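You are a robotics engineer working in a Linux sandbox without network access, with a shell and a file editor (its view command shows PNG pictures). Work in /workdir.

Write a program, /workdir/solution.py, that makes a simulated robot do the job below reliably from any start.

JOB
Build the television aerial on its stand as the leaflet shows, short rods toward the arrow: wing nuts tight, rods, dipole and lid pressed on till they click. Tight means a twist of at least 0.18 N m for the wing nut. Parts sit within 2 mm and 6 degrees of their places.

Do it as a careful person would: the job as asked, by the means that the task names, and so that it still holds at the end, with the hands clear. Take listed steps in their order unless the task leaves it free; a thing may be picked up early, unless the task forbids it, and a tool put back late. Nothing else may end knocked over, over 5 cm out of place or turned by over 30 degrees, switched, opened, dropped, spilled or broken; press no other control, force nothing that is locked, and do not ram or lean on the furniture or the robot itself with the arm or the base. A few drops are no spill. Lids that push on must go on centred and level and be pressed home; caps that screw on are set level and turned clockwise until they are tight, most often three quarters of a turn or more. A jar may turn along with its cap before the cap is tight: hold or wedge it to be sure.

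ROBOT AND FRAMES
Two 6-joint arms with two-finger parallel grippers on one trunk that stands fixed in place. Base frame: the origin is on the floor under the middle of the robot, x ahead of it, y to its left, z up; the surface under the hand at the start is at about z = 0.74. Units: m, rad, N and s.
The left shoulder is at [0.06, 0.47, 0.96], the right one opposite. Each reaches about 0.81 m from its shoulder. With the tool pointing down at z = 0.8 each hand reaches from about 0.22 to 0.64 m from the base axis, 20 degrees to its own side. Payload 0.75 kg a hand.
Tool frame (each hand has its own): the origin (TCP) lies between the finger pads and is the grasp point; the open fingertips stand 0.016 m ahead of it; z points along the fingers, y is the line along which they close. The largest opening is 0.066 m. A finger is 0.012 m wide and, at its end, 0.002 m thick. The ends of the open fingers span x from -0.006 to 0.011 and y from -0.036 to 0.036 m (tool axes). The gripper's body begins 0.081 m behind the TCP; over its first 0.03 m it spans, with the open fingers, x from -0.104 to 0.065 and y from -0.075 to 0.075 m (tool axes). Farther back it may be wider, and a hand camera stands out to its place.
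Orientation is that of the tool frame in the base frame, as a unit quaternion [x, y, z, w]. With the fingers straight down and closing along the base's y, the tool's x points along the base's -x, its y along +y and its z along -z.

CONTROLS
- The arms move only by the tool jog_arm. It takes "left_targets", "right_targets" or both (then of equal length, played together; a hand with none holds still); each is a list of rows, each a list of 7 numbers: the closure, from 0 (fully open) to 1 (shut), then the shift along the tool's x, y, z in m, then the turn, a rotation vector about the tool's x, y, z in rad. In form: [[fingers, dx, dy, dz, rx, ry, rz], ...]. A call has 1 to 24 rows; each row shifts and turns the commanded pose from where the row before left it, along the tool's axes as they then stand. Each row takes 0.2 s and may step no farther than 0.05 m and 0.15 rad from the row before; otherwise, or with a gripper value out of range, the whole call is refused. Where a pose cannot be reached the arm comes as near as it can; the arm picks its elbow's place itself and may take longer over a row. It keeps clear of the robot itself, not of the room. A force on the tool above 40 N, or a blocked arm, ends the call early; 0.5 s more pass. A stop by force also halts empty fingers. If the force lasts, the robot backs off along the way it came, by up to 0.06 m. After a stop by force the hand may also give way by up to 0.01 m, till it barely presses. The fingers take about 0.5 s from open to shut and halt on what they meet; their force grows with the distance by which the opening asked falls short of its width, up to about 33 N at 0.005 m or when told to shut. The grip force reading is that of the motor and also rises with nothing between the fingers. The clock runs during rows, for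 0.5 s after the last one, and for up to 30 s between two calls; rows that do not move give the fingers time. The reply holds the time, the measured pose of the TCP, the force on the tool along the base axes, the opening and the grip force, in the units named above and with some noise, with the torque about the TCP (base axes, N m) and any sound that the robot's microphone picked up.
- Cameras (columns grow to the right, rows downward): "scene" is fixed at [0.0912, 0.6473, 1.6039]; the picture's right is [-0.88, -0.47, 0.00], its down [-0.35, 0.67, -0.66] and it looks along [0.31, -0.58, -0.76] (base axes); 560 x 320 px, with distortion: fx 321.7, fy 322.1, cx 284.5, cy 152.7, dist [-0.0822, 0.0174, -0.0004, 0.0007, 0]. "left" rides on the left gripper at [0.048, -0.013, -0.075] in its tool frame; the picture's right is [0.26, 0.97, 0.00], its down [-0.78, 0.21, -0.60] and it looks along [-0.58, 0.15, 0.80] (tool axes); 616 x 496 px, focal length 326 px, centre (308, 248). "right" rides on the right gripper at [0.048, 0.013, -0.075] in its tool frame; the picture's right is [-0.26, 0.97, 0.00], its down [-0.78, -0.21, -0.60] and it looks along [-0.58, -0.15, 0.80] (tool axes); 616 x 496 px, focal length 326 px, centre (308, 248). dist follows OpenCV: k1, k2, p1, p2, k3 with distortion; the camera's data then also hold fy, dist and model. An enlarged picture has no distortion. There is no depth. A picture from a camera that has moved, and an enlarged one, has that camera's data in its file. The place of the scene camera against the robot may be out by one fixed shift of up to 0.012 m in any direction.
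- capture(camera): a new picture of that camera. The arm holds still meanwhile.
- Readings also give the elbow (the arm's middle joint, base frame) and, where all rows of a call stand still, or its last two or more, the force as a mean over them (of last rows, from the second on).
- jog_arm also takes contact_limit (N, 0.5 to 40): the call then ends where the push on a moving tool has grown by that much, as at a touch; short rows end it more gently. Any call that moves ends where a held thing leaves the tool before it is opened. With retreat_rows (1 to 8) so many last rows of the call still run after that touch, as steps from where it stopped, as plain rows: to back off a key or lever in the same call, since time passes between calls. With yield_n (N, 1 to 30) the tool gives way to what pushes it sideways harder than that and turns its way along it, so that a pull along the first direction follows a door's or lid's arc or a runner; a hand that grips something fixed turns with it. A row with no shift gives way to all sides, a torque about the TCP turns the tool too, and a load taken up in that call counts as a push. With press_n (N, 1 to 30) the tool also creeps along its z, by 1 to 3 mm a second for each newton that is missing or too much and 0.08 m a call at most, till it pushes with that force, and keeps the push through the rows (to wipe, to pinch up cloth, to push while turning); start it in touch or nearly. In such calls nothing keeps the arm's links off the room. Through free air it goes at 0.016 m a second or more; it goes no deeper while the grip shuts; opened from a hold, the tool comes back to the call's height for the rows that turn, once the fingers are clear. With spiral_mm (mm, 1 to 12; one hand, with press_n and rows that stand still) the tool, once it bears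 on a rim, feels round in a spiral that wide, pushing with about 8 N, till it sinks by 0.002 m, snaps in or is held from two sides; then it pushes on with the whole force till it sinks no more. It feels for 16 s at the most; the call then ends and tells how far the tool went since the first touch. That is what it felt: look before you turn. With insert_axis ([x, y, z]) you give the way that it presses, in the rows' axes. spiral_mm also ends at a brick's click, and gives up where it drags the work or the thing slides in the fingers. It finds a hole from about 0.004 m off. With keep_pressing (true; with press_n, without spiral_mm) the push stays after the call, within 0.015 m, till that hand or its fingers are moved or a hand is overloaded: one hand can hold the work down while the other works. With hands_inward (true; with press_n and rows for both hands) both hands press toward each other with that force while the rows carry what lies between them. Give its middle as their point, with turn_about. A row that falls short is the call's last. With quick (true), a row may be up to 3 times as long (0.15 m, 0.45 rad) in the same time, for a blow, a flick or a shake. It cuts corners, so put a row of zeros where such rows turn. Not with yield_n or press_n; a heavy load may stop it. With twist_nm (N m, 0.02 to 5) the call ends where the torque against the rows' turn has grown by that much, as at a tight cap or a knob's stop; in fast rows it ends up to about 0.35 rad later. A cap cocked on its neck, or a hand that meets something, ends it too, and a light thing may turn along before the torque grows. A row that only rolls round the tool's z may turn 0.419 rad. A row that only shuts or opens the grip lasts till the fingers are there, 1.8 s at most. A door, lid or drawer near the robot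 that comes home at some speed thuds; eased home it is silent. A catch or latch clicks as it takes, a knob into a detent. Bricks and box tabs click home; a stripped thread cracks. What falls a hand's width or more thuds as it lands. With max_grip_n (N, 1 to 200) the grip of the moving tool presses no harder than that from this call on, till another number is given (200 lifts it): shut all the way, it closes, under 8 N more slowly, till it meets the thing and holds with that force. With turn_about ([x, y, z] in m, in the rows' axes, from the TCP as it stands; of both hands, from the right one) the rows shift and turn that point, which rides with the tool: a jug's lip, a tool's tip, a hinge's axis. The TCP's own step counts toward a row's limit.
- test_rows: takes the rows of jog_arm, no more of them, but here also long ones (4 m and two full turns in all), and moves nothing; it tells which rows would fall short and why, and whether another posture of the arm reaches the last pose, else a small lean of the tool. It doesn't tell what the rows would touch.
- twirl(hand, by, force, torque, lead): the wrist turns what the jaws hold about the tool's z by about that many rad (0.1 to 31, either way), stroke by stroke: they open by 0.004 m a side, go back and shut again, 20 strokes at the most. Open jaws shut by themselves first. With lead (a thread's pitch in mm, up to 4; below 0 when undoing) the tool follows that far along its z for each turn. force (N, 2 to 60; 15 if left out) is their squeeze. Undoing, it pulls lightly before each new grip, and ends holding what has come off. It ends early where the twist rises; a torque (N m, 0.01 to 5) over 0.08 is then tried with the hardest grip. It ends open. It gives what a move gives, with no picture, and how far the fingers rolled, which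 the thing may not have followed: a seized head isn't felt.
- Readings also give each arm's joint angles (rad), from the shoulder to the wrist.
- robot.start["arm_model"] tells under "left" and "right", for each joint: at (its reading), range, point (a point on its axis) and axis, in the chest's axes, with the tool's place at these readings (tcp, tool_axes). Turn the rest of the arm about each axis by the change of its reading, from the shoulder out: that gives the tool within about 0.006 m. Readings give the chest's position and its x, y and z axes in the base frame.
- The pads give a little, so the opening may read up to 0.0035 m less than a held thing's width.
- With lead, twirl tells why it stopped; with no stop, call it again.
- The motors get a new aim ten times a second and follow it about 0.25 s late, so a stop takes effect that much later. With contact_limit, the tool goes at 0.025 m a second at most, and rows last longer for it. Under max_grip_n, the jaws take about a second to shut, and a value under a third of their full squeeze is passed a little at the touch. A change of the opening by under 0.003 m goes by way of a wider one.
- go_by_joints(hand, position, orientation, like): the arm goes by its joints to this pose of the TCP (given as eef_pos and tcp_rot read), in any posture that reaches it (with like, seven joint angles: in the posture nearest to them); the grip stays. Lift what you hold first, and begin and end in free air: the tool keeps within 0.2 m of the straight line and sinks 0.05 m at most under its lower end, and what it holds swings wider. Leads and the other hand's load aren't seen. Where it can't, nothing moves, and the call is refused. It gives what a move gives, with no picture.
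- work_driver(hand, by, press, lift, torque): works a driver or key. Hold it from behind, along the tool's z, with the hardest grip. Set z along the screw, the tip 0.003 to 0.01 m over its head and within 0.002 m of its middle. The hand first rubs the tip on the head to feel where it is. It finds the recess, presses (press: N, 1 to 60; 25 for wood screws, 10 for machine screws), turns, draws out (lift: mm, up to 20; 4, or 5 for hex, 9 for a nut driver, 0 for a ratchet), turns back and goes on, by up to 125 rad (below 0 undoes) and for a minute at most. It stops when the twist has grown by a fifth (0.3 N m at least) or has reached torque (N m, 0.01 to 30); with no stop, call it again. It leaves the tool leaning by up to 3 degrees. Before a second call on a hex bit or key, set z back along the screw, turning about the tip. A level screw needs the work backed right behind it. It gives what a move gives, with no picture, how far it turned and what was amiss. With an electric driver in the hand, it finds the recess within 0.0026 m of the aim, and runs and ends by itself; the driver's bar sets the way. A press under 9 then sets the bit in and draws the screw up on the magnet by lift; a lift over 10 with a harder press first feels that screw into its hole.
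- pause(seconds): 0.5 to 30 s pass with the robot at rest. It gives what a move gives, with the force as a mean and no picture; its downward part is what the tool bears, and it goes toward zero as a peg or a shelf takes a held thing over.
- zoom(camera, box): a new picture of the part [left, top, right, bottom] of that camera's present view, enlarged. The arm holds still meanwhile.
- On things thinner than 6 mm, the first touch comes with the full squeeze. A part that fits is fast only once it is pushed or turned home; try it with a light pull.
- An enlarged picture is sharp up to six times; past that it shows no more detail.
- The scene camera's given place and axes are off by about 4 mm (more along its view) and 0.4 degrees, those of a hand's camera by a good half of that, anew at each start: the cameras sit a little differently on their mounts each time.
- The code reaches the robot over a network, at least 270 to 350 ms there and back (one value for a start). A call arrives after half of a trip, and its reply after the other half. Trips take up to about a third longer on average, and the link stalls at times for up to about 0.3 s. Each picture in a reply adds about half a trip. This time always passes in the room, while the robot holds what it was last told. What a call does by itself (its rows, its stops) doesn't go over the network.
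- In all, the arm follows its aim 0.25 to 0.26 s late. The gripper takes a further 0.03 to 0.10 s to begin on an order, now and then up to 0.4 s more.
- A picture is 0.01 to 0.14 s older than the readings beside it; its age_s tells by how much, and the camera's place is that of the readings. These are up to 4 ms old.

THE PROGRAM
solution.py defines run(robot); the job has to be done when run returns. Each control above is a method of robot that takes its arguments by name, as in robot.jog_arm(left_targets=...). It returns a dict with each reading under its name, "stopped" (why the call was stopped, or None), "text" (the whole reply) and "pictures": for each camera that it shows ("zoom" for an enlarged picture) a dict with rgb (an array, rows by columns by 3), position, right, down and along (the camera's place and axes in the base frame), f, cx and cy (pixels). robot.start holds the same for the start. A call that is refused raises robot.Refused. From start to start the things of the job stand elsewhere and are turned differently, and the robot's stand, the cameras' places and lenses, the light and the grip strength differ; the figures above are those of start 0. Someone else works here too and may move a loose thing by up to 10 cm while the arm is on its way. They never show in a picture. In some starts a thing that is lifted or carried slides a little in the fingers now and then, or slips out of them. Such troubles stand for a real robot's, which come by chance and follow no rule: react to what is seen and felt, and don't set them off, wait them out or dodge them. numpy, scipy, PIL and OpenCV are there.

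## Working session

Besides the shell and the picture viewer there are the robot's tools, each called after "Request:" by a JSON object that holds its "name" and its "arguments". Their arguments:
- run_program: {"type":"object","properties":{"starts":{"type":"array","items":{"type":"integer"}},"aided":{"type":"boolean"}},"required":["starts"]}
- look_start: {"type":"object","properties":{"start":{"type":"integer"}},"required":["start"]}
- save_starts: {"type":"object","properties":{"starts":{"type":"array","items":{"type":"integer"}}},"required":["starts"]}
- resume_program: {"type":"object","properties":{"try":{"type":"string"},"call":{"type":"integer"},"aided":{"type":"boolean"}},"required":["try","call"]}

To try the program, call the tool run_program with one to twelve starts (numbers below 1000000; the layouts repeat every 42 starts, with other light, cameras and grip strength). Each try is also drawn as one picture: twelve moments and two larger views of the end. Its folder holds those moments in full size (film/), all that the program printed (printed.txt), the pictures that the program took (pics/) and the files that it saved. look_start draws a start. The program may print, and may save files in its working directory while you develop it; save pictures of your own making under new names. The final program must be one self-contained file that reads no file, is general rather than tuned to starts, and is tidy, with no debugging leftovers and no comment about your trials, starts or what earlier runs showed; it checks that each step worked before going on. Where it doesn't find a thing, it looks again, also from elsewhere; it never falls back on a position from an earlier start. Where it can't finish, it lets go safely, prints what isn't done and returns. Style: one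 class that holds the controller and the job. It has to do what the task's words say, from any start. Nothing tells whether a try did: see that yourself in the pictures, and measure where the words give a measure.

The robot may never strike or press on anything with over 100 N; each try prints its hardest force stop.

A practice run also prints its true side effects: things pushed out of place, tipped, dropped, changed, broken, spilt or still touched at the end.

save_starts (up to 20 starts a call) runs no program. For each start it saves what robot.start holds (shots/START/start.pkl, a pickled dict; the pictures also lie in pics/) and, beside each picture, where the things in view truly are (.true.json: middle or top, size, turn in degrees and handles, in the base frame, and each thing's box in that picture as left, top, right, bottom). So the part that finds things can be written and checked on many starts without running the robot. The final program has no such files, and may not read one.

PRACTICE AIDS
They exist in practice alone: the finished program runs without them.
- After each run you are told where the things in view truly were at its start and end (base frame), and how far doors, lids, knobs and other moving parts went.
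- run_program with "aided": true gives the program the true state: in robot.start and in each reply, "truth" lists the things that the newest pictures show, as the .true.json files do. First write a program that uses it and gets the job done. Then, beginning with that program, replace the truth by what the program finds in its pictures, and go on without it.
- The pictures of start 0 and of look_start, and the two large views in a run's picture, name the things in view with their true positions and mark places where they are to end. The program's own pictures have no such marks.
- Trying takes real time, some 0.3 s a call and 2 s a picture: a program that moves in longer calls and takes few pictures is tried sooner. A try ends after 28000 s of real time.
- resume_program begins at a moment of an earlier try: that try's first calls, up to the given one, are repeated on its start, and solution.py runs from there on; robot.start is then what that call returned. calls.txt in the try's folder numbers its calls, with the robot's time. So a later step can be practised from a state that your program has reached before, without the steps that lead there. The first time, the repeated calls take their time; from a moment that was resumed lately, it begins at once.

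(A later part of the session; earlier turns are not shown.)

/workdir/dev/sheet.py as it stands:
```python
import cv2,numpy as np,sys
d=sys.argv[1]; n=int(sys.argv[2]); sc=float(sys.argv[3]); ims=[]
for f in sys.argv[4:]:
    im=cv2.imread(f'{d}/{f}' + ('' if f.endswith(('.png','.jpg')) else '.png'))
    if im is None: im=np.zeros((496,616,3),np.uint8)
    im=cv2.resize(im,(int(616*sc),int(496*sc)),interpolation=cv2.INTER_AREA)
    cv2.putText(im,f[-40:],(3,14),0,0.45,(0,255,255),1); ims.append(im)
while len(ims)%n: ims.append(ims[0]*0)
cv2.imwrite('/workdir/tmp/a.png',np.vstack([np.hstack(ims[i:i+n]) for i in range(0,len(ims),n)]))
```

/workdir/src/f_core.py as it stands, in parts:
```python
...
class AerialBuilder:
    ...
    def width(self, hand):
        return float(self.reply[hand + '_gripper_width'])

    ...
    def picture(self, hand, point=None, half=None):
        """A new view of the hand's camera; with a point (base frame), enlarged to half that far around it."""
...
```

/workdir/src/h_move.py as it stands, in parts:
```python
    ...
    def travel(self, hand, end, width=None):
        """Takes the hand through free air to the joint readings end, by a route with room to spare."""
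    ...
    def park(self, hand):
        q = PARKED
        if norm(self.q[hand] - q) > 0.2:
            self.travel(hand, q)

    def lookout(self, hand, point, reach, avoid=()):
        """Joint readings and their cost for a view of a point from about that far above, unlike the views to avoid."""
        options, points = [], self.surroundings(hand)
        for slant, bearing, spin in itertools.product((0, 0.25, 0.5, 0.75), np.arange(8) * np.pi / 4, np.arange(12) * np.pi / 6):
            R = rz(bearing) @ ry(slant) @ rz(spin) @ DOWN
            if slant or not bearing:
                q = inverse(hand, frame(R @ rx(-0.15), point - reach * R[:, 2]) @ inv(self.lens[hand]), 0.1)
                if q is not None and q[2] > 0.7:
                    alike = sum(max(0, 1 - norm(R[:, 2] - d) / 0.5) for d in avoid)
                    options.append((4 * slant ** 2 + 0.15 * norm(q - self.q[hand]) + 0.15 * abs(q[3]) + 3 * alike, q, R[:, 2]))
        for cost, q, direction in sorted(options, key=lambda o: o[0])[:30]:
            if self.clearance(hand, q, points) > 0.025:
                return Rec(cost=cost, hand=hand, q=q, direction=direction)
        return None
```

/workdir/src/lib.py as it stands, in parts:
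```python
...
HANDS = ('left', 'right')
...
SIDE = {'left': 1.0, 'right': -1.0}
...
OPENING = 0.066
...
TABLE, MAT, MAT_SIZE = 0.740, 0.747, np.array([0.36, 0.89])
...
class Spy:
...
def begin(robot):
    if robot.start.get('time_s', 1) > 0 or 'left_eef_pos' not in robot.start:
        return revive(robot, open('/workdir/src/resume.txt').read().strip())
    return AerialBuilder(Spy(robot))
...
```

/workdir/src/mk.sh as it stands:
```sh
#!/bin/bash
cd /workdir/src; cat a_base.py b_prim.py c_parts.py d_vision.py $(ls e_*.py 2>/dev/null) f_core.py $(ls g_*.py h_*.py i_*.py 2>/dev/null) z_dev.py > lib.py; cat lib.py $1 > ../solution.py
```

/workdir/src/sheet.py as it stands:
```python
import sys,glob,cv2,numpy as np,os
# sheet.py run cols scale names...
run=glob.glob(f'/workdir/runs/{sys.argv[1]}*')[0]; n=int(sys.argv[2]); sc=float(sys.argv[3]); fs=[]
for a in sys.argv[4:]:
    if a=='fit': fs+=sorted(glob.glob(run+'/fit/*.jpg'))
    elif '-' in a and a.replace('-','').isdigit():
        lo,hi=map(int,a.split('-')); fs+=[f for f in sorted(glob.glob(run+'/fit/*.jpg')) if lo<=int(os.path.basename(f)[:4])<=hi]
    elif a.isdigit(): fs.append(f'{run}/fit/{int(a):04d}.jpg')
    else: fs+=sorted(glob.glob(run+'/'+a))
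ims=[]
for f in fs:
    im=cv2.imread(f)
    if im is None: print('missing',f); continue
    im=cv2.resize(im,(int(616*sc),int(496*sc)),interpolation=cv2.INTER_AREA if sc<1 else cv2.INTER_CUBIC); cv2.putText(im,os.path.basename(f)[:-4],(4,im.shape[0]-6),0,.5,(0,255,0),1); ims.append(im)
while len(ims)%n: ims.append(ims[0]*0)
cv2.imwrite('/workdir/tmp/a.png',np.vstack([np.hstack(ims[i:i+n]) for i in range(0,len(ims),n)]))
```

View /workdir/tmp/a.png

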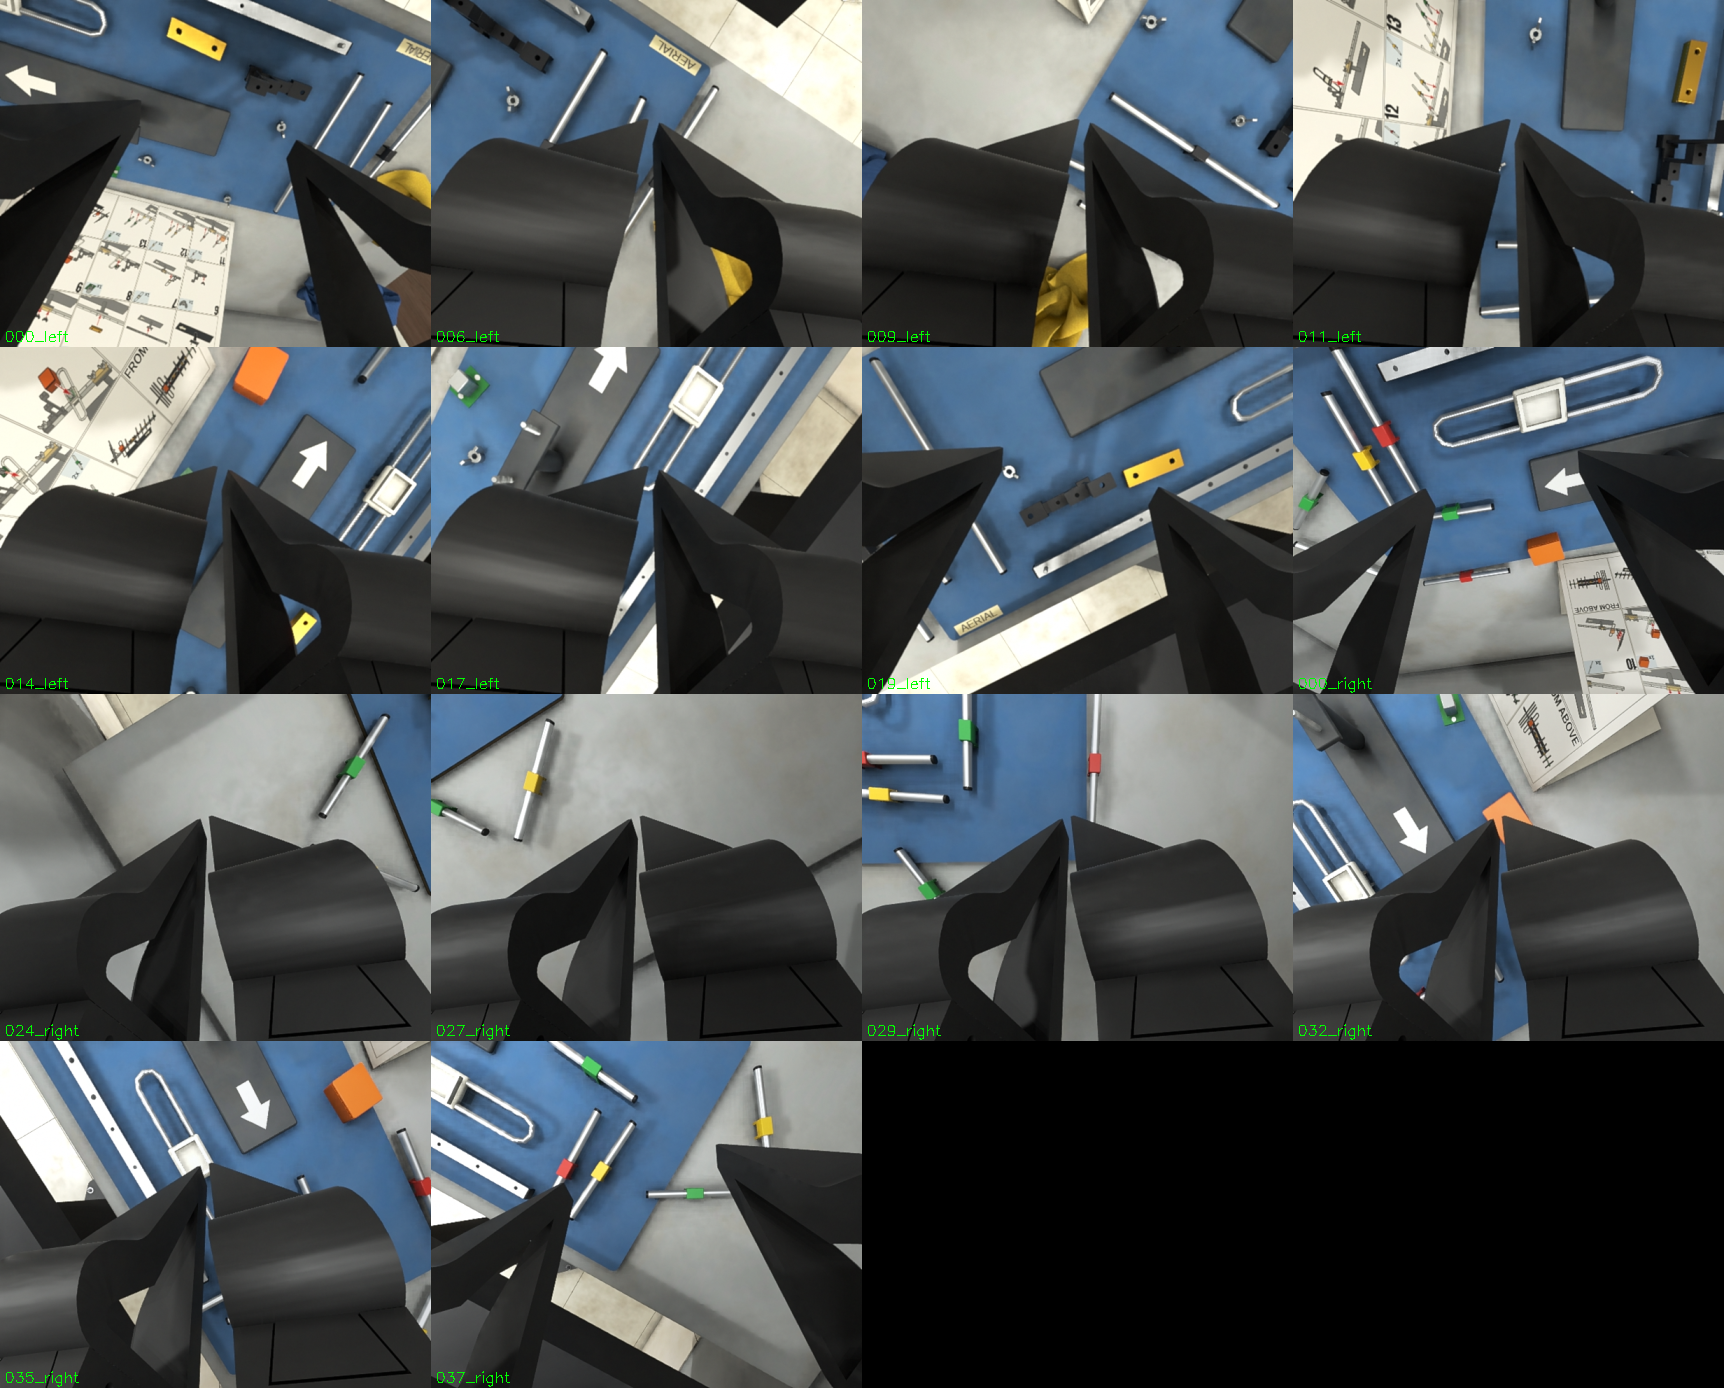

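```bash
cd /workdir; sed -i 's/R @ rx(-0.15)/R @ rx(-0.2)/' src/h_move.py; cat > src/t10.py <<'E'
def run(robot):
    b = begin(robot); shots = []
    for h in HANDS: b.park(h)
    for h in HANDS:
        for k, (x, y) in enumerate([(0.4, 0.05), (0.57, 0.1), (0.38, 0.28), (0.58, 0.32), (0.4, 0.52), (0.6, 0.52)]):
            o = b.lookout(h, np.array([x, y * SIDE[h], MAT]), 0.34)
            b.travel(h, o.q, OPENING)
            v = b.picture(h); t = Spy.truth
            shots.append(dict(rgb=v.rgb, f=v.f, c=v.c, hand=h, q=b.q[h].copy(), width=b.width(h), truth=t['things'] if isinstance(t, dict) else t))
        if h == 'left': b.park(h)
    pickle.dump(dict(shots=shots, start=robot.start), open('survey.pkl', 'wb'))
E
./src/mk.sh t10.py
```

```text
(no output)
```

Request:
{"name": "run_program", "arguments": {"starts": [0,1,2,6,7,10,12,13,14,16,19,9], "aided": true}}

```text
start 0: the program ran to its end; ended at 85 s after 32 calls; force stops 0; side effects: none; picture: runs/026_start0/film.png
truly, at the start (base frame, m): aerial stand middle [0.506, -0.027, 0.803], turned -91.0 degrees; aerial boom middle [0.331, -0.027, 0.761], turned -91.0 degrees; boom clamp middle [0.596, -0.014, 0.753], turned 66.0 degrees; reflector bracket middle [0.404, 0.19, 0.793], turned -91.0 degrees; balun board middle [0.422, -0.401, 0.757], turned 11.0 degrees; wing nut middle [0.638, 0.113, 0.756], turned -73.0 degrees; wing nut middle [0.574, 0.254, 0.756], turned 33.0 degrees; wing nut middle [0.391, 0.447, 0.747], turned -179.0 degrees; folded dipole middle [0.399, -0.17, 0.761], turned -1.0 degrees; dipole lid middle [0.567, -0.281, 0.759], turned -44.0 degrees; reflector rod middle [0.497, 0.393, 0.758], turned -91.0 degrees; reflector rod middle [0.497, 0.346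, 0.758], turned -91.0 degrees; reflector rod middle [0.496, 0.299, 0.758], turned -91.0 degrees; long director rod middle [0.382, -0.351, 0.758], turned -91.0 degrees; long director rod middle [0.643, -0.527, 0.751], turned -8.0 degrees; medium director rod middle [0.521, -0.531, 0.751], turned -25.0 degrees
truly, at the end (base frame, m): aerial stand middle [0.506, -0.027, 0.803], turned -91.0 degrees; aerial boom middle [0.331, -0.027, 0.761], turned -91.0 degrees; boom clamp middle [0.596, -0.014, 0.753], turned 66.0 degrees; reflector bracket middle [0.404, 0.19, 0.793], turned -91.0 degrees; balun board middle [0.422, -0.401, 0.757], turned 11.0 degrees; wing nut middle [0.574, 0.254, 0.756], turned 33.0 degrees; wing nut middle [0.391, 0.447, 0.747], turned -179.0 degrees; folded dipole middle [0.399, -0.17, 0.761], turned -1.0 degrees; dipole lid middle [0.567, -0.281, 0.759], turned -44.0 degrees; reflector rod middle [0.497, 0.393, 0.758], turned -91.0 degrees; reflector rod middle [0.497, 0.346, 0.758], turned -91.0 degrees; reflector rod middle [0.496, 0.299, 0.758], turned -91.0 degrees; long director rod middle [0.382, -0.351, 0.758], turned -91.0 degrees; long director rod middle [0.643, -0.527, 0.751], turned -8.0 degrees; medium director rod middle [0.521, -0.531, 0.751], turned -25.0 degrees; medium director rod middle [0.561, -0.401, 0.758], turned -91.0 degrees

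start 1: the program ran to its end; ended at 85 s after 31 calls; force stops 0; side effects: none; picture: runs/026_start1/film.png
truly, at the start (base frame, m): aerial stand middle [0.51, 0.015, 0.803], turned -90.0 degrees; aerial boom middle [0.335, 0.013, 0.761], turned -90.0 degrees; boom clamp middle [0.49, 0.24, 0.753], turned -161.0 degrees; reflector bracket middle [0.405, 0.23, 0.793], turned -90.0 degrees; balun board middle [0.623, -0.064, 0.757], turned -87.0 degrees; wing nut middle [0.584, 0.257, 0.756], turned 63.0 degrees; wing nut middle [0.592, 0.043, 0.756], turned -69.0 degrees; wing nut middle [0.633, 0.119, 0.756], turned 167.0 degrees; folded dipole middle [0.405, -0.13, 0.761], turned 0.0 degrees; dipole lid middle [0.55, -0.252, 0.759], turned 134.0 degrees; reflector rod middle [0.44, 0.486, 0.747], turned 92.0 degrees; reflector rod middle [0.495, 0.388, 0.758], turned -90.0 degrees; reflector rod middle [0.495, 0.341, 0.758], turned -90.0 degrees; long director rod middle [0.39, -0.311, 0.758], turned -90.0 degrees; long director rod middle [0.547, -0.448, 0.751], turned -128.0 degrees; medium director rod middle [0.39, -0.358, 0.758], turned -90.0 degrees
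truly, at the end (base frame, m): aerial stand middle [0.51, 0.015, 0.803], turned -90.0 degrees; aerial boom middle [0.335, 0.013, 0.761], turned -90.0 degrees; boom clamp middle [0.49, 0.24, 0.753], turned -161.0 degrees; reflector bracket middle [0.405, 0.23, 0.793], turned -90.0 degrees; wing nut middle [0.584, 0.257, 0.756], turned 63.0 degrees; wing nut middle [0.633, 0.119, 0.756], turned 167.0 degrees; folded dipole middle [0.405, -0.13, 0.761], turned 0.0 degrees; dipole lid middle [0.55, -0.252, 0.759], turned 134.0 degrees; reflector rod middle [0.44, 0.486, 0.747], turned 92.0 degrees; reflector rod middle [0.495, 0.388, 0.758], turned -90.0 degrees; reflector rod middle [0.495, 0.341, 0.758], turned -90.0 degrees; long director rod middle [0.39, -0.311, 0.758], turned -90.0 degrees; long director rod middle [0.547, -0.448, 0.751], turned -128.0 degrees; medium director rod middle [0.39, -0.358, 0.758], turned -90.0 degrees; medium director rod middle [0.631, -0.347, 0.758], turned -96.0 degrees; short director rod middle [0.668, -0.233, 0.751], turned -100.0 degrees

start 2: the program ran to its end; ended at 86 s after 32 calls; force stops 0; side effects: none; picture: runs/026_start2/film.png
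truly, at the start (base frame, m): aerial stand middle [0.46, 0.115, 0.803], turned -90.0 degrees; aerial boom middle [0.285, 0.113, 0.761], turned -90.0 degrees; boom clamp middle [0.337, 0.207, 0.753], turned -95.0 degrees; reflector bracket middle [0.355, 0.33, 0.793], turned -90.0 degrees; balun board middle [0.585, 0.104, 0.757], turned -14.0 degrees; wing nut middle [0.542, 0.171, 0.756], turned -105.0 degrees; wing nut middle [0.588, 0.338, 0.756], turned 28.0 degrees; wing nut middle [0.416, 0.372, 0.756], turned 33.0 degrees; folded dipole middle [0.355, -0.03, 0.761], turned 0.0 degrees; dipole lid middle [0.578, -0.057, 0.759], turned -175.0 degrees; reflector rod middle [0.406, 0.58, 0.751], turned -90.0 degrees; reflector rod middle [0.466, 0.525, 0.758], turned 96.0 degrees; reflector rod middle [0.445, 0.441, 0.758], turned -90.0 degrees; long director rod middle [0.34, -0.211, 0.758], turned -90.0 degrees; long director rod middle [0.614, -0.214, 0.751], turned -3.0 degrees; medium director rod middle [0.36, -0.251, 0.758], turned -94.0 degrees
truly, at the end (base frame, m): aerial stand middle [0.46, 0.115, 0.803], turned -90.0 degrees; aerial boom middle [0.285, 0.113, 0.761], turned -90.0 degrees; boom clamp middle [0.337, 0.207, 0.753], turned -95.0 degrees; reflector bracket middle [0.355, 0.33, 0.793], turned -90.0 degrees; balun board middle [0.585, 0.104, 0.757], turned -14.0 degrees; wing nut middle [0.542, 0.171, 0.756], turned -105.0 degrees; wing nut middle [0.588, 0.338, 0.756], turned 28.0 degrees; wing nut middle [0.416, 0.372, 0.756], turned 33.0 degrees; folded dipole middle [0.355, -0.03, 0.761], turned 0.0 degrees; dipole lid middle [0.578, -0.057, 0.759], turned -175.0 degrees; reflector rod middle [0.406, 0.58, 0.751], turned -90.0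 degrees; reflector rod middle [0.466, 0.525, 0.758], turned 96.0 degrees; reflector rod middle [0.445, 0.441, 0.758], turned -90.0 degrees; long director rod middle [0.34, -0.211, 0.758], turned -90.0 degrees; long director rod middle [0.614, -0.214, 0.751], turned -3.0 degrees; medium director rod middle [0.36, -0.251, 0.758], turned -94.0 degrees

start 6: the program ran to its end; ended at 84 s after 31 calls; force stops 0; side effects: none; picture: runs/026_start6/film.png
truly, at the start (base frame, m): aerial stand middle [0.505, 0.075, 0.803], turned -91.0 degrees; aerial boom middle [0.33, 0.075, 0.761], turned -91.0 degrees; boom clamp middle [0.627, 0.104, 0.753], turned -110.0 degrees; reflector bracket middle [0.402, 0.292, 0.793], turned -91.0 degrees; balun board middle [0.441, -0.345, 0.757], turned 117.0 degrees; wing nut middle [0.59, 0.247, 0.756], turned -15.0 degrees; wing nut middle [0.738, 0.305, 0.749], turned -164.0 degrees; wing nut middle [0.63, 0.202, 0.756], turned 0.0 degrees; folded dipole middle [0.399, -0.068, 0.761], turned -1.0 degrees; dipole lid middle [0.546, -0.142, 0.759], turned 129.0 degrees; reflector rod middle [0.564, 0.491, 0.758], turned 90.0 degrees; reflector rod middle [0.494, 0.449, 0.758], turned -91.0 degrees; reflector rod middle [0.494, 0.402, 0.758], turned -91.0 degrees; long director rod middle [0.382, -0.249, 0.758], turned -91.0 degrees; long director rod middle [0.59, -0.423, 0.751], turned 83.0 degrees; medium director rod middle [0.412, -0.413, 0.751], turned 89.0 degrees
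truly, at the end (base frame, m): aerial stand middle [0.505, 0.075, 0.803], turned -91.0 degrees; aerial boom middle [0.33, 0.075, 0.761], turned -91.0 degrees; boom clamp middle [0.627, 0.104, 0.753], turned -110.0 degrees; reflector bracket middle [0.402, 0.292, 0.793], turned -91.0 degrees; balun board middle [0.441, -0.345, 0.757], turned 117.0 degrees; wing nut middle [0.59, 0.247, 0.756], turned -15.0 degrees; wing nut middle [0.738, 0.305, 0.749], turned -164.0 degrees; folded dipole middle [0.399, -0.068, 0.761], turned -1.0 degrees; dipole lid middle [0.546, -0.142, 0.759], turned 129.0 degrees; reflector rod middle [0.564, 0.491, 0.758], turned 90.0 degrees; reflector rod middle [0.494, 0.449, 0.758], turned -91.0 degrees; reflector rod middle [0.494, 0.402, 0.758], turned -91.0 degrees; long director rod middle [0.382, -0.249, 0.758], turned -91.0 degrees; long director rod middle [0.59, -0.423, 0.751], turned 83.0 degrees; medium director rod middle [0.561, -0.298, 0.758], turned -91.0 degrees; short director rod middle [0.582, -0.255, 0.758], turned -92.0 degrees

start 7: the program ran to its end; ended at 88 s after 31 calls; force stops 0; side effects: none; picture: runs/026_start7/film.png
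truly, at the start (base frame, m): aerial stand middle [0.508, 0.077, 0.803], turned -91.0 degrees; aerial boom middle [0.335, 0.063, 0.761], turned -90.0 degrees; boom clamp middle [0.399, 0.108, 0.753], turned 100.0 degrees; reflector bracket middle [0.405, 0.28, 0.793], turned -90.0 degrees; balun board middle [0.603, -0.355, 0.757], turned -145.0 degrees; wing nut middle [0.636, 0.433, 0.756], turned 171.0 degrees; wing nut middle [0.486, 0.437, 0.756], turned -81.0 degrees; wing nut middle [0.542, 0.537, 0.747], turned 175.0 degrees; folded dipole middle [0.405, -0.08, 0.761], turned 0.0 degrees; dipole lid middle [0.575, -0.184, 0.759], turned -92.0 degrees; reflector rod middle [0.495, 0.485, 0.758], turned -90.0 degrees; reflector rod middle [0.599, 0.207, 0.758], turned -175.0 degrees; reflector rod middle [0.495, 0.391, 0.758], turned -90.0 degrees; long director rod middle [0.39, -0.261, 0.758], turned -90.0 degrees; long director rod middle [0.593, -0.43, 0.751], turned 103.0 degrees; medium director rod middle [0.39, -0.308, 0.758], turned -90.0 degrees
truly, at the end (base frame, m): aerial stand middle [0.508, 0.077, 0.803], turned -91.0 degrees; aerial boom middle [0.335, 0.063, 0.761], turned -90.0 degrees; boom clamp middle [0.399, 0.108, 0.753], turned 100.0 degrees; reflector bracket middle [0.405, 0.28, 0.793], turned -90.0 degrees; balun board middle [0.603, -0.355, 0.757], turned -145.0 degrees; wing nut middle [0.636, 0.433, 0.756], turned 171.0 degrees; wing nut middle [0.486, 0.437, 0.756], turned -81.0 degrees; wing nut middle [0.542, 0.537, 0.747], turned 175.0 degrees; folded dipole middle [0.405, -0.08, 0.761], turned 0.0 degrees; dipole lid middle [0.575, -0.184, 0.759], turned -92.0 degrees; reflector rod middle [0.495, 0.485, 0.758],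 turned -90.0 degrees; reflector rod middle [0.599, 0.207, 0.758], turned -175.0 degrees; reflector rod middle [0.495, 0.391, 0.758], turned -90.0 degrees; long director rod middle [0.39, -0.261, 0.758], turned -90.0 degrees; long director rod middle [0.593, -0.43, 0.751], turned 103.0 degrees; medium director rod middle [0.39, -0.308, 0.758], turned -90.0 degrees

start 10: the program ran to its end; ended at 87 s after 31 calls; force stops 0; side effects: none; picture: runs/026_start10/film.png
truly, at the start (base frame, m): aerial stand middle [0.51, 0.015, 0.803], turned -90.0 degrees; aerial boom middle [0.335, 0.013, 0.761], turned -90.0 degrees; boom clamp middle [0.584, 0.083, 0.753], turned -89.0 degrees; reflector bracket middle [0.405, 0.23, 0.793], turned -90.0 degrees; balun board middle [0.566, -0.299, 0.757], turned -155.0 degrees; wing nut middle [0.286, 0.152, 0.752], turned 177.0 degrees; wing nut middle [0.276, 0.06, 0.747], turned -96.0 degrees; wing nut middle [0.613, 0.187, 0.756], turned 95.0 degrees; folded dipole middle [0.405, -0.13, 0.761], turned 0.0 degrees; dipole lid middle [0.474, -0.201, 0.759], turned -176.0 degrees; reflector rod middle [0.495, 0.435, 0.758], turned -90.0 degrees; reflector rod middle [0.495, 0.388, 0.758], turned -90.0 degrees; reflector rod middle [0.495, 0.341, 0.758], turned -90.0 degrees; long director rod middle [0.39, -0.311, 0.758], turned -90.0 degrees; long director rod middle [0.474, -0.393, 0.758], turned -91.0 degrees; medium director rod middle [0.39, -0.358, 0.758], turned -90.0 degrees
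truly, at the end (base frame, m): aerial stand middle [0.51, 0.015, 0.803], turned -90.0 degrees; aerial boom middle [0.335, 0.013, 0.761], turned -90.0 degrees; boom clamp middle [0.584, 0.083, 0.753], turned -89.0 degrees; reflector bracket middle [0.405, 0.23, 0.793], turned -90.0 degrees; balun board middle [0.566, -0.299, 0.757], turned -155.0 degrees; wing nut middle [0.286, 0.152, 0.752], turned 177.0 degrees; folded dipole middle [0.405, -0.13, 0.761], turned 0.0 degrees; dipole lid middle [0.474, -0.201, 0.759], turned -176.0 degrees; reflector rod middle [0.495, 0.435, 0.758], turned -90.0 degrees; reflector rod middle [0.495, 0.388, 0.758], turned -90.0 degrees; reflector rod middle [0.495, 0.341, 0.758], turned -90.0 degrees; long director rod middle [0.39, -0.311, 0.758], turned -90.0 degrees; long director rod middle [0.474, -0.393, 0.758], turned -91.0 degrees; medium director rod middle [0.39, -0.358, 0.758], turned -90.0 degrees; medium director rod middle [0.618, -0.143, 0.758], turned 170.0 degrees; short director rod middle [0.527, -0.472, 0.751], turned -82.0 degrees

start 12: the program ran to its end; ended at 87 s after 31 calls; force stops 0; side effects: none; picture: runs/026_start12/film.png
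truly, at the start (base frame, m): aerial stand middle [0.443, 0.035, 0.803], turned 92.0 degrees; aerial boom middle [0.285, 0.062, 0.761], turned -90.0 degrees; boom clamp middle [0.334, 0.131, 0.753], turned 109.0 degrees; reflector bracket middle [0.355, 0.28, 0.793], turned -90.0 degrees; balun board middle [0.529, -0.147, 0.757], turned 173.0 degrees; wing nut middle [0.553, 0.101, 0.756], turned 72.0 degrees; wing nut middle [0.509, 0.345, 0.756], turned -173.0 degrees; wing nut middle [0.587, 0.143, 0.756], turned -5.0 degrees; folded dipole middle [0.355, -0.08, 0.761], turned 0.0 degrees; dipole lid middle [0.45, -0.175, 0.759], turned -90.0 degrees; reflector rod middle [0.445, 0.485, 0.758], turned -90.0 degrees; reflector rod middle [0.481, 0.523, 0.751], turned 94.0 degrees; reflector rod middle [0.536, 0.435, 0.758], turned 92.0 degrees; long director rod middle [0.34, -0.261, 0.758], turned -90.0 degrees; long director rod middle [0.51, -0.355, 0.758], turned -90.0 degrees; medium director rod middle [0.639, -0.456, 0.751], turned -89.0 degrees
truly, at the end (base frame, m): aerial stand middle [0.443, 0.035, 0.803], turned 92.0 degrees; aerial boom middle [0.285, 0.062, 0.761], turned -90.0 degrees; reflector bracket middle [0.355, 0.28, 0.793], turned -90.0 degrees; wing nut middle [0.553, 0.101, 0.756], turned 72.0 degrees; wing nut middle [0.509, 0.345, 0.756], turned -173.0 degrees; wing nut middle [0.587, 0.143, 0.756], turned -5.0 degrees; folded dipole middle [0.355, -0.08, 0.761], turned 0.0 degrees; dipole lid middle [0.45, -0.175, 0.759], turned -90.0 degrees; reflector rod middle [0.445, 0.485, 0.758], turned -90.0 degrees; reflector rod middle [0.481, 0.523, 0.751], turned 94.0 degrees; reflector rod middle [0.536, 0.435, 0.758], turned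 92.0 degrees; long director rod middle [0.34, -0.261, 0.758], turned -90.0 degrees; long director rod middle [0.51, -0.355, 0.758], turned -90.0 degrees; medium director rod middle [0.639, -0.456, 0.751], turned -89.0 degrees; medium director rod middle [0.52, -0.308, 0.758], turned -90.0 degrees; short director rod middle [0.305, -0.419, 0.751], turned 31.0 degrees

start 13: the program ran to its end; ended at 85 s after 31 calls; force stops 0; side effects: none; picture: runs/026_start13/film.png
truly, at the start (base frame, m): aerial stand middle [0.452, 0.124, 0.803], turned -90.0 degrees; aerial boom middle [0.277, 0.122, 0.761], turned -90.0 degrees; boom clamp middle [0.549, 0.013, 0.753], turned -28.0 degrees; reflector bracket middle [0.348, 0.34, 0.793], turned -90.0 degrees; balun board middle [0.56, 0.083, 0.757], turned -46.0 degrees; wing nut middle [0.481, 0.584, 0.751], turned -103.0 degrees; wing nut middle [0.498, 0.341, 0.756], turned 8.0 degrees; wing nut middle [0.539, 0.167, 0.756], turned -92.0 degrees; folded dipole middle [0.347, -0.021, 0.761], turned 0.0 degrees; dipole lid middle [0.595, -0.266, 0.759], turned 140.0 degrees; reflector rod middle [0.438, 0.544, 0.758], turned -90.0 degrees; reflector rod middle [0.438, 0.497, 0.758], turned -90.0 degrees; reflector rod middle [0.566, 0.441, 0.758], turned 94.0 degrees; long director rod middle [0.438, -0.433, 0.751], turned -26.0 degrees; long director rod middle [0.47, -0.232, 0.758], turned 154.0 degrees; medium director rod middle [0.331, -0.249, 0.758], turned -90.0 degrees
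truly, at the end (base frame, m): aerial stand middle [0.452, 0.124, 0.803], turned -90.0 degrees; aerial boom middle [0.277, 0.122, 0.761], turned -90.0 degrees; boom clamp middle [0.549, 0.013, 0.753], turned -28.0 degrees; reflector bracket middle [0.348, 0.34, 0.793], turned -90.0 degrees; wing nut middle [0.481, 0.584, 0.751], turned -103.0 degrees; wing nut middle [0.498, 0.341, 0.756], turned 8.0 degrees; wing nut middle [0.539, 0.167, 0.756], turned -92.0 degrees; folded dipole middle [0.347, -0.021, 0.761], turned 0.0 degrees; dipole lid middle [0.595, -0.266, 0.759], turned 140.0 degrees; reflector rod middle [0.438, 0.544, 0.758], turned -90.0 degrees; reflector rod middle [0.438, 0.497, 0.758], turned -90.0 degrees; reflector rod middle [0.566, 0.441, 0.758], turned 94.0 degrees; long director rod middle [0.438, -0.433, 0.751], turned -26.0 degrees; long director rod middle [0.47, -0.232, 0.758], turned 154.0 degrees; medium director rod middle [0.331, -0.249, 0.758], turned -90.0 degrees; medium director rod middle [0.601, -0.364, 0.751], turned 80.0 degrees

start 14: the program ran to its end; ended at 87 s after 31 calls; force stops 0; side effects: none; picture: runs/026_start14/film.png
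truly, at the start (base frame, m): aerial stand middle [0.51, -0.035, 0.803], turned -90.0 degrees; aerial boom middle [0.335, -0.037, 0.761], turned -90.0 degrees; boom clamp middle [0.485, 0.169, 0.753], turned -171.0 degrees; reflector bracket middle [0.405, 0.181, 0.793], turned -90.0 degrees; balun board middle [0.596, -0.048, 0.757], turned 79.0 degrees; wing nut middle [0.608, 0.176, 0.756], turned -118.0 degrees; wing nut middle [0.466, 0.239, 0.756], turned -15.0 degrees; wing nut middle [0.609, 0.112, 0.756], turned 103.0 degrees; folded dipole middle [0.405, -0.18, 0.761], turned 0.0 degrees; dipole lid middle [0.477, -0.29, 0.759], turned -61.0 degrees; reflector rod middle [0.517, 0.413, 0.758], turned 87.0 degrees; reflector rod middle [0.626, 0.338, 0.758], turned -84.0 degrees; reflector rod middle [0.495, 0.291, 0.758], turned -90.0 degrees; long director rod middle [0.39, -0.361, 0.758], turned -90.0 degrees; long director rod middle [0.633, -0.501, 0.751], turned 113.0 degrees; medium director rod middle [0.454, -0.501, 0.751], turned 79.0 degrees
truly, at the end (base frame, m): aerial stand middle [0.51, -0.035, 0.803], turned -90.0 degrees; aerial boom middle [0.335, -0.037, 0.761], turned -90.0 degrees; boom clamp middle [0.485, 0.169, 0.753], turned -171.0 degrees; reflector bracket middle [0.405, 0.181, 0.793], turned -90.0 degrees; balun board middle [0.596, -0.048, 0.757], turned 79.0 degrees; folded dipole middle [0.405, -0.18, 0.761], turned 0.0 degrees; dipole lid middle [0.477, -0.29, 0.759], turned -61.0 degrees; reflector rod middle [0.517, 0.413, 0.758], turned 87.0 degrees; reflector rod middle [0.626, 0.338, 0.758], turned -84.0 degrees; reflector rod middle [0.495, 0.291, 0.758], turned -90.0 degrees; long director rod middle [0.39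, -0.361, 0.758], turned -90.0 degrees; long director rod middle [0.633, -0.501, 0.751], turned 113.0 degrees; medium director rod middle [0.454, -0.501, 0.751], turned 79.0 degrees; medium director rod middle [0.694, -0.366, 0.751], turned 107.0 degrees; short director rod middle [0.629, -0.219, 0.758], turned 4.0 degrees; short director rod middle [0.299, -0.46, 0.758], turned -10.0 degrees

start 16: the program ran to its end; ended at 86 s after 31 calls; force stops 0; side effects: none; picture: runs/026_start16/film.png
truly, at the start (base frame, m): aerial stand middle [0.51, -0.085, 0.803], turned -90.0 degrees; aerial boom middle [0.335, -0.087, 0.761], turned -90.0 degrees; boom clamp middle [0.61, 0.043, 0.753], turned 157.0 degrees; reflector bracket middle [0.405, 0.13, 0.793], turned -90.0 degrees; wing nut middle [0.667, 0.176, 0.749], turned -92.0 degrees; wing nut middle [0.381, 0.376, 0.749], turned 14.0 degrees; wing nut middle [0.526, 0.384, 0.749], turned -36.0 degrees; folded dipole middle [0.405, -0.23, 0.761], turned 0.0 degrees; dipole lid middle [0.503, -0.356, 0.759], turned 9.0 degrees; reflector rod middle [0.495, 0.335, 0.758], turned -90.0 degrees; reflector rod middle [0.495, 0.288, 0.758], turned -90.0 degrees; reflector rod middle [0.444, 0.251, 0.758], turned 93.0 degrees; long director rod middle [0.5, -0.654, 0.751], turned 46.0 degrees; long director rod middle [0.665, -0.474, 0.756], turned 68.0 degrees; medium director rod middle [0.453, -0.458, 0.758], turned -88.0 degrees; medium director rod middle [0.661, -0.327, 0.756], turned -96.0 degrees
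truly, at the end (base frame, m): aerial stand middle [0.51, -0.085, 0.803], turned -90.0 degrees; aerial boom middle [0.335, -0.087, 0.761], turned -90.0 degrees; boom clamp middle [0.61, 0.043, 0.753], turned 157.0 degrees; reflector bracket middle [0.405, 0.13, 0.793], turned -90.0 degrees; balun board middle [0.593, -0.097, 0.757], turned 142.0 degrees; wing nut middle [0.667, 0.176, 0.749], turned -92.0 degrees; wing nut middle [0.381, 0.376, 0.749], turned 14.0 degrees; wing nut middle [0.526, 0.384, 0.749], turned -36.0 degrees; folded dipole middle [0.405, -0.23, 0.761], turned 0.0 degrees; dipole lid middle [0.503, -0.356, 0.759], turned 9.0 degrees; reflector rod middle [0.495, 0.335, 0.758], turned -90.0 degrees; reflector rod middle [0.495, 0.288, 0.758], turned -90.0 degrees; reflector rod middle [0.444, 0.251, 0.758], turned 93.0 degrees; long director rod middle [0.5, -0.654, 0.751], turned 46.0 degrees; long director rod middle [0.665, -0.474, 0.756], turned 68.0 degrees; medium director rod middle [0.453, -0.458, 0.758], turned -88.0 degrees

start 19: the program ran to its end; ended at 85 s after 31 calls; force stops 0; side effects: none; picture: runs/026_start19/film.png
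truly, at the start (base frame, m): aerial stand middle [0.51, 0.065, 0.803], turned -90.0 degrees; aerial boom middle [0.335, 0.063, 0.761], turned -90.0 degrees; boom clamp middle [0.295, 0.205, 0.749], turned -81.0 degrees; reflector bracket middle [0.405, 0.28, 0.793], turned -90.0 degrees; balun board middle [0.616, -0.217, 0.757], turned 155.0 degrees; wing nut middle [0.52, 0.282, 0.756], turned -54.0 degrees; wing nut middle [0.637, 0.32, 0.756], turned -111.0 degrees; wing nut middle [0.604, 0.166, 0.756], turned -76.0 degrees; folded dipole middle [0.402, -0.045, 0.761], turned -8.0 degrees; dipole lid middle [0.529, -0.234, 0.759], turned 84.0 degrees; reflector rod middle [0.562, 0.511, 0.758], turned -93.0 degrees; reflector rod middle [0.495, 0.438, 0.758], turned -90.0 degrees; reflector rod middle [0.495, 0.391, 0.758], turned -90.0 degrees; long director rod middle [0.39, -0.261, 0.758], turned -90.0 degrees; long director rod middle [0.659, -0.453, 0.751], turned -25.0 degrees; medium director rod middle [0.453, -0.428, 0.751], turned 100.0 degrees
truly, at the end (base frame, m): aerial stand middle [0.51, 0.065, 0.803], turned -90.0 degrees; aerial boom middle [0.335, 0.063, 0.761], turned -90.0 degrees; boom clamp middle [0.295, 0.205, 0.749], turned -81.0 degrees; reflector bracket middle [0.405, 0.28, 0.793], turned -90.0 degrees; balun board middle [0.616, -0.217, 0.757], turned 155.0 degrees; wing nut middle [0.52, 0.282, 0.756], turned -54.0 degrees; wing nut middle [0.637, 0.32, 0.756], turned -111.0 degrees; folded dipole middle [0.402, -0.045, 0.761], turned -8.0 degrees; dipole lid middle [0.529, -0.234, 0.759], turned 84.0 degrees; reflector rod middle [0.562, 0.511, 0.758], turned -93.0 degrees; reflector rod middle [0.495, 0.438, 0.758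], turned -90.0 degrees; reflector rod middle [0.495, 0.391, 0.758], turned -90.0 degrees; long director rod middle [0.39, -0.261, 0.758], turned -90.0 degrees; long director rod middle [0.659, -0.453, 0.751], turned -25.0 degrees; medium director rod middle [0.453, -0.428, 0.751], turned 100.0 degrees; medium director rod middle [0.57, -0.308, 0.758], turned -90.0 degrees

start 9: the program ran to its end; ended at 83 s after 31 calls; force stops 0; side effects: none; picture: runs/026_start9/film.png
truly, at the start (base frame, m): aerial stand middle [0.46, 0.015, 0.803], turned -90.0 degrees; aerial boom middle [0.265, 0.052, 0.761], turned 90.0 degrees; boom clamp middle [0.362, 0.115, 0.753], turned -22.0 degrees; reflector bracket middle [0.355, 0.23, 0.793], turned -90.0 degrees; balun board middle [0.581, -0.148, 0.757], turned 142.0 degrees; wing nut middle [0.504, 0.307, 0.756], turned 10.0 degrees; wing nut middle [0.557, 0.15, 0.756], turned 14.0 degrees; wing nut middle [0.588, 0.103, 0.756], turned 143.0 degrees; folded dipole middle [0.355, -0.13, 0.761], turned 0.0 degrees; dipole lid middle [0.533, -0.478, 0.752], turned 53.0 degrees; reflector rod middle [0.445, 0.435, 0.758], turned -90.0 degrees; reflector rod middle [0.445, 0.388, 0.758], turned -90.0 degrees; reflector rod middle [0.445, 0.341, 0.758], turned -90.0 degrees; long director rod middle [0.34, -0.311, 0.758], turned -90.0 degrees; long director rod middle [0.51, -0.405, 0.758], turned -90.0 degrees; medium director rod middle [0.34, -0.358, 0.758], turned -90.0 degrees
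truly, at the end (base frame, m): aerial stand middle [0.46, 0.015, 0.803], turned -90.0 degrees; aerial boom middle [0.265, 0.052, 0.761], turned 90.0 degrees; boom clamp middle [0.362, 0.115, 0.753], turned -22.0 degrees; reflector bracket middle [0.355, 0.23, 0.793], turned -90.0 degrees; balun board middle [0.581, -0.148, 0.757], turned 142.0 degrees; wing nut middle [0.504, 0.307, 0.756], turned 10.0 degrees; wing nut middle [0.557, 0.15, 0.756], turned 14.0 degrees; folded dipole middle [0.355, -0.13, 0.761], turned 0.0 degrees; dipole lid middle [0.533, -0.478, 0.752], turned 53.0 degrees; reflector rod middle [0.445, 0.435, 0.758], turned -90.0 degrees; reflector rod middle [0.445, 0.388, 0.758], turned -90.0 degrees; reflector rod middle [0.445, 0.341, 0.758], turned -90.0 degrees; long director rod middle [0.34, -0.311, 0.758], turned -90.0 degrees; long director rod middle [0.51, -0.405, 0.758], turned -90.0 degrees; medium director rod middle [0.34, -0.358, 0.758], turned -90.0 degrees; medium director rod middle [0.6, -0.375, 0.756], turned 91.0 degrees
```

```bash
cd /workdir; ls -d runs/026*; for d in runs/026*; do stat -c '%y' $d/survey.pkl | cut -c12-19; done | tr '\n' ' '; rm -f tmp/a.png; python src/sheet.py 026_start10 4 0.7 'pics/0[0-9][1-9]_left.png' 'pics/0[1-9]0_left.png' 'pics/0[1-9]*_right.png'
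```

```text
runs/026_start0
runs/026_start1
runs/026_start10
runs/026_start12
runs/026_start13
runs/026_start14
runs/026_start16
runs/026_start19
runs/026_start2
runs/026_start6
runs/026_start7
runs/026_start9
20:04:12 20:03:52 20:04:12 20:04:09 20:03:50 20:03:38 20:03:54 20:03:34 20:03:40 20:04:06 20:03:40 20:03:51 
```

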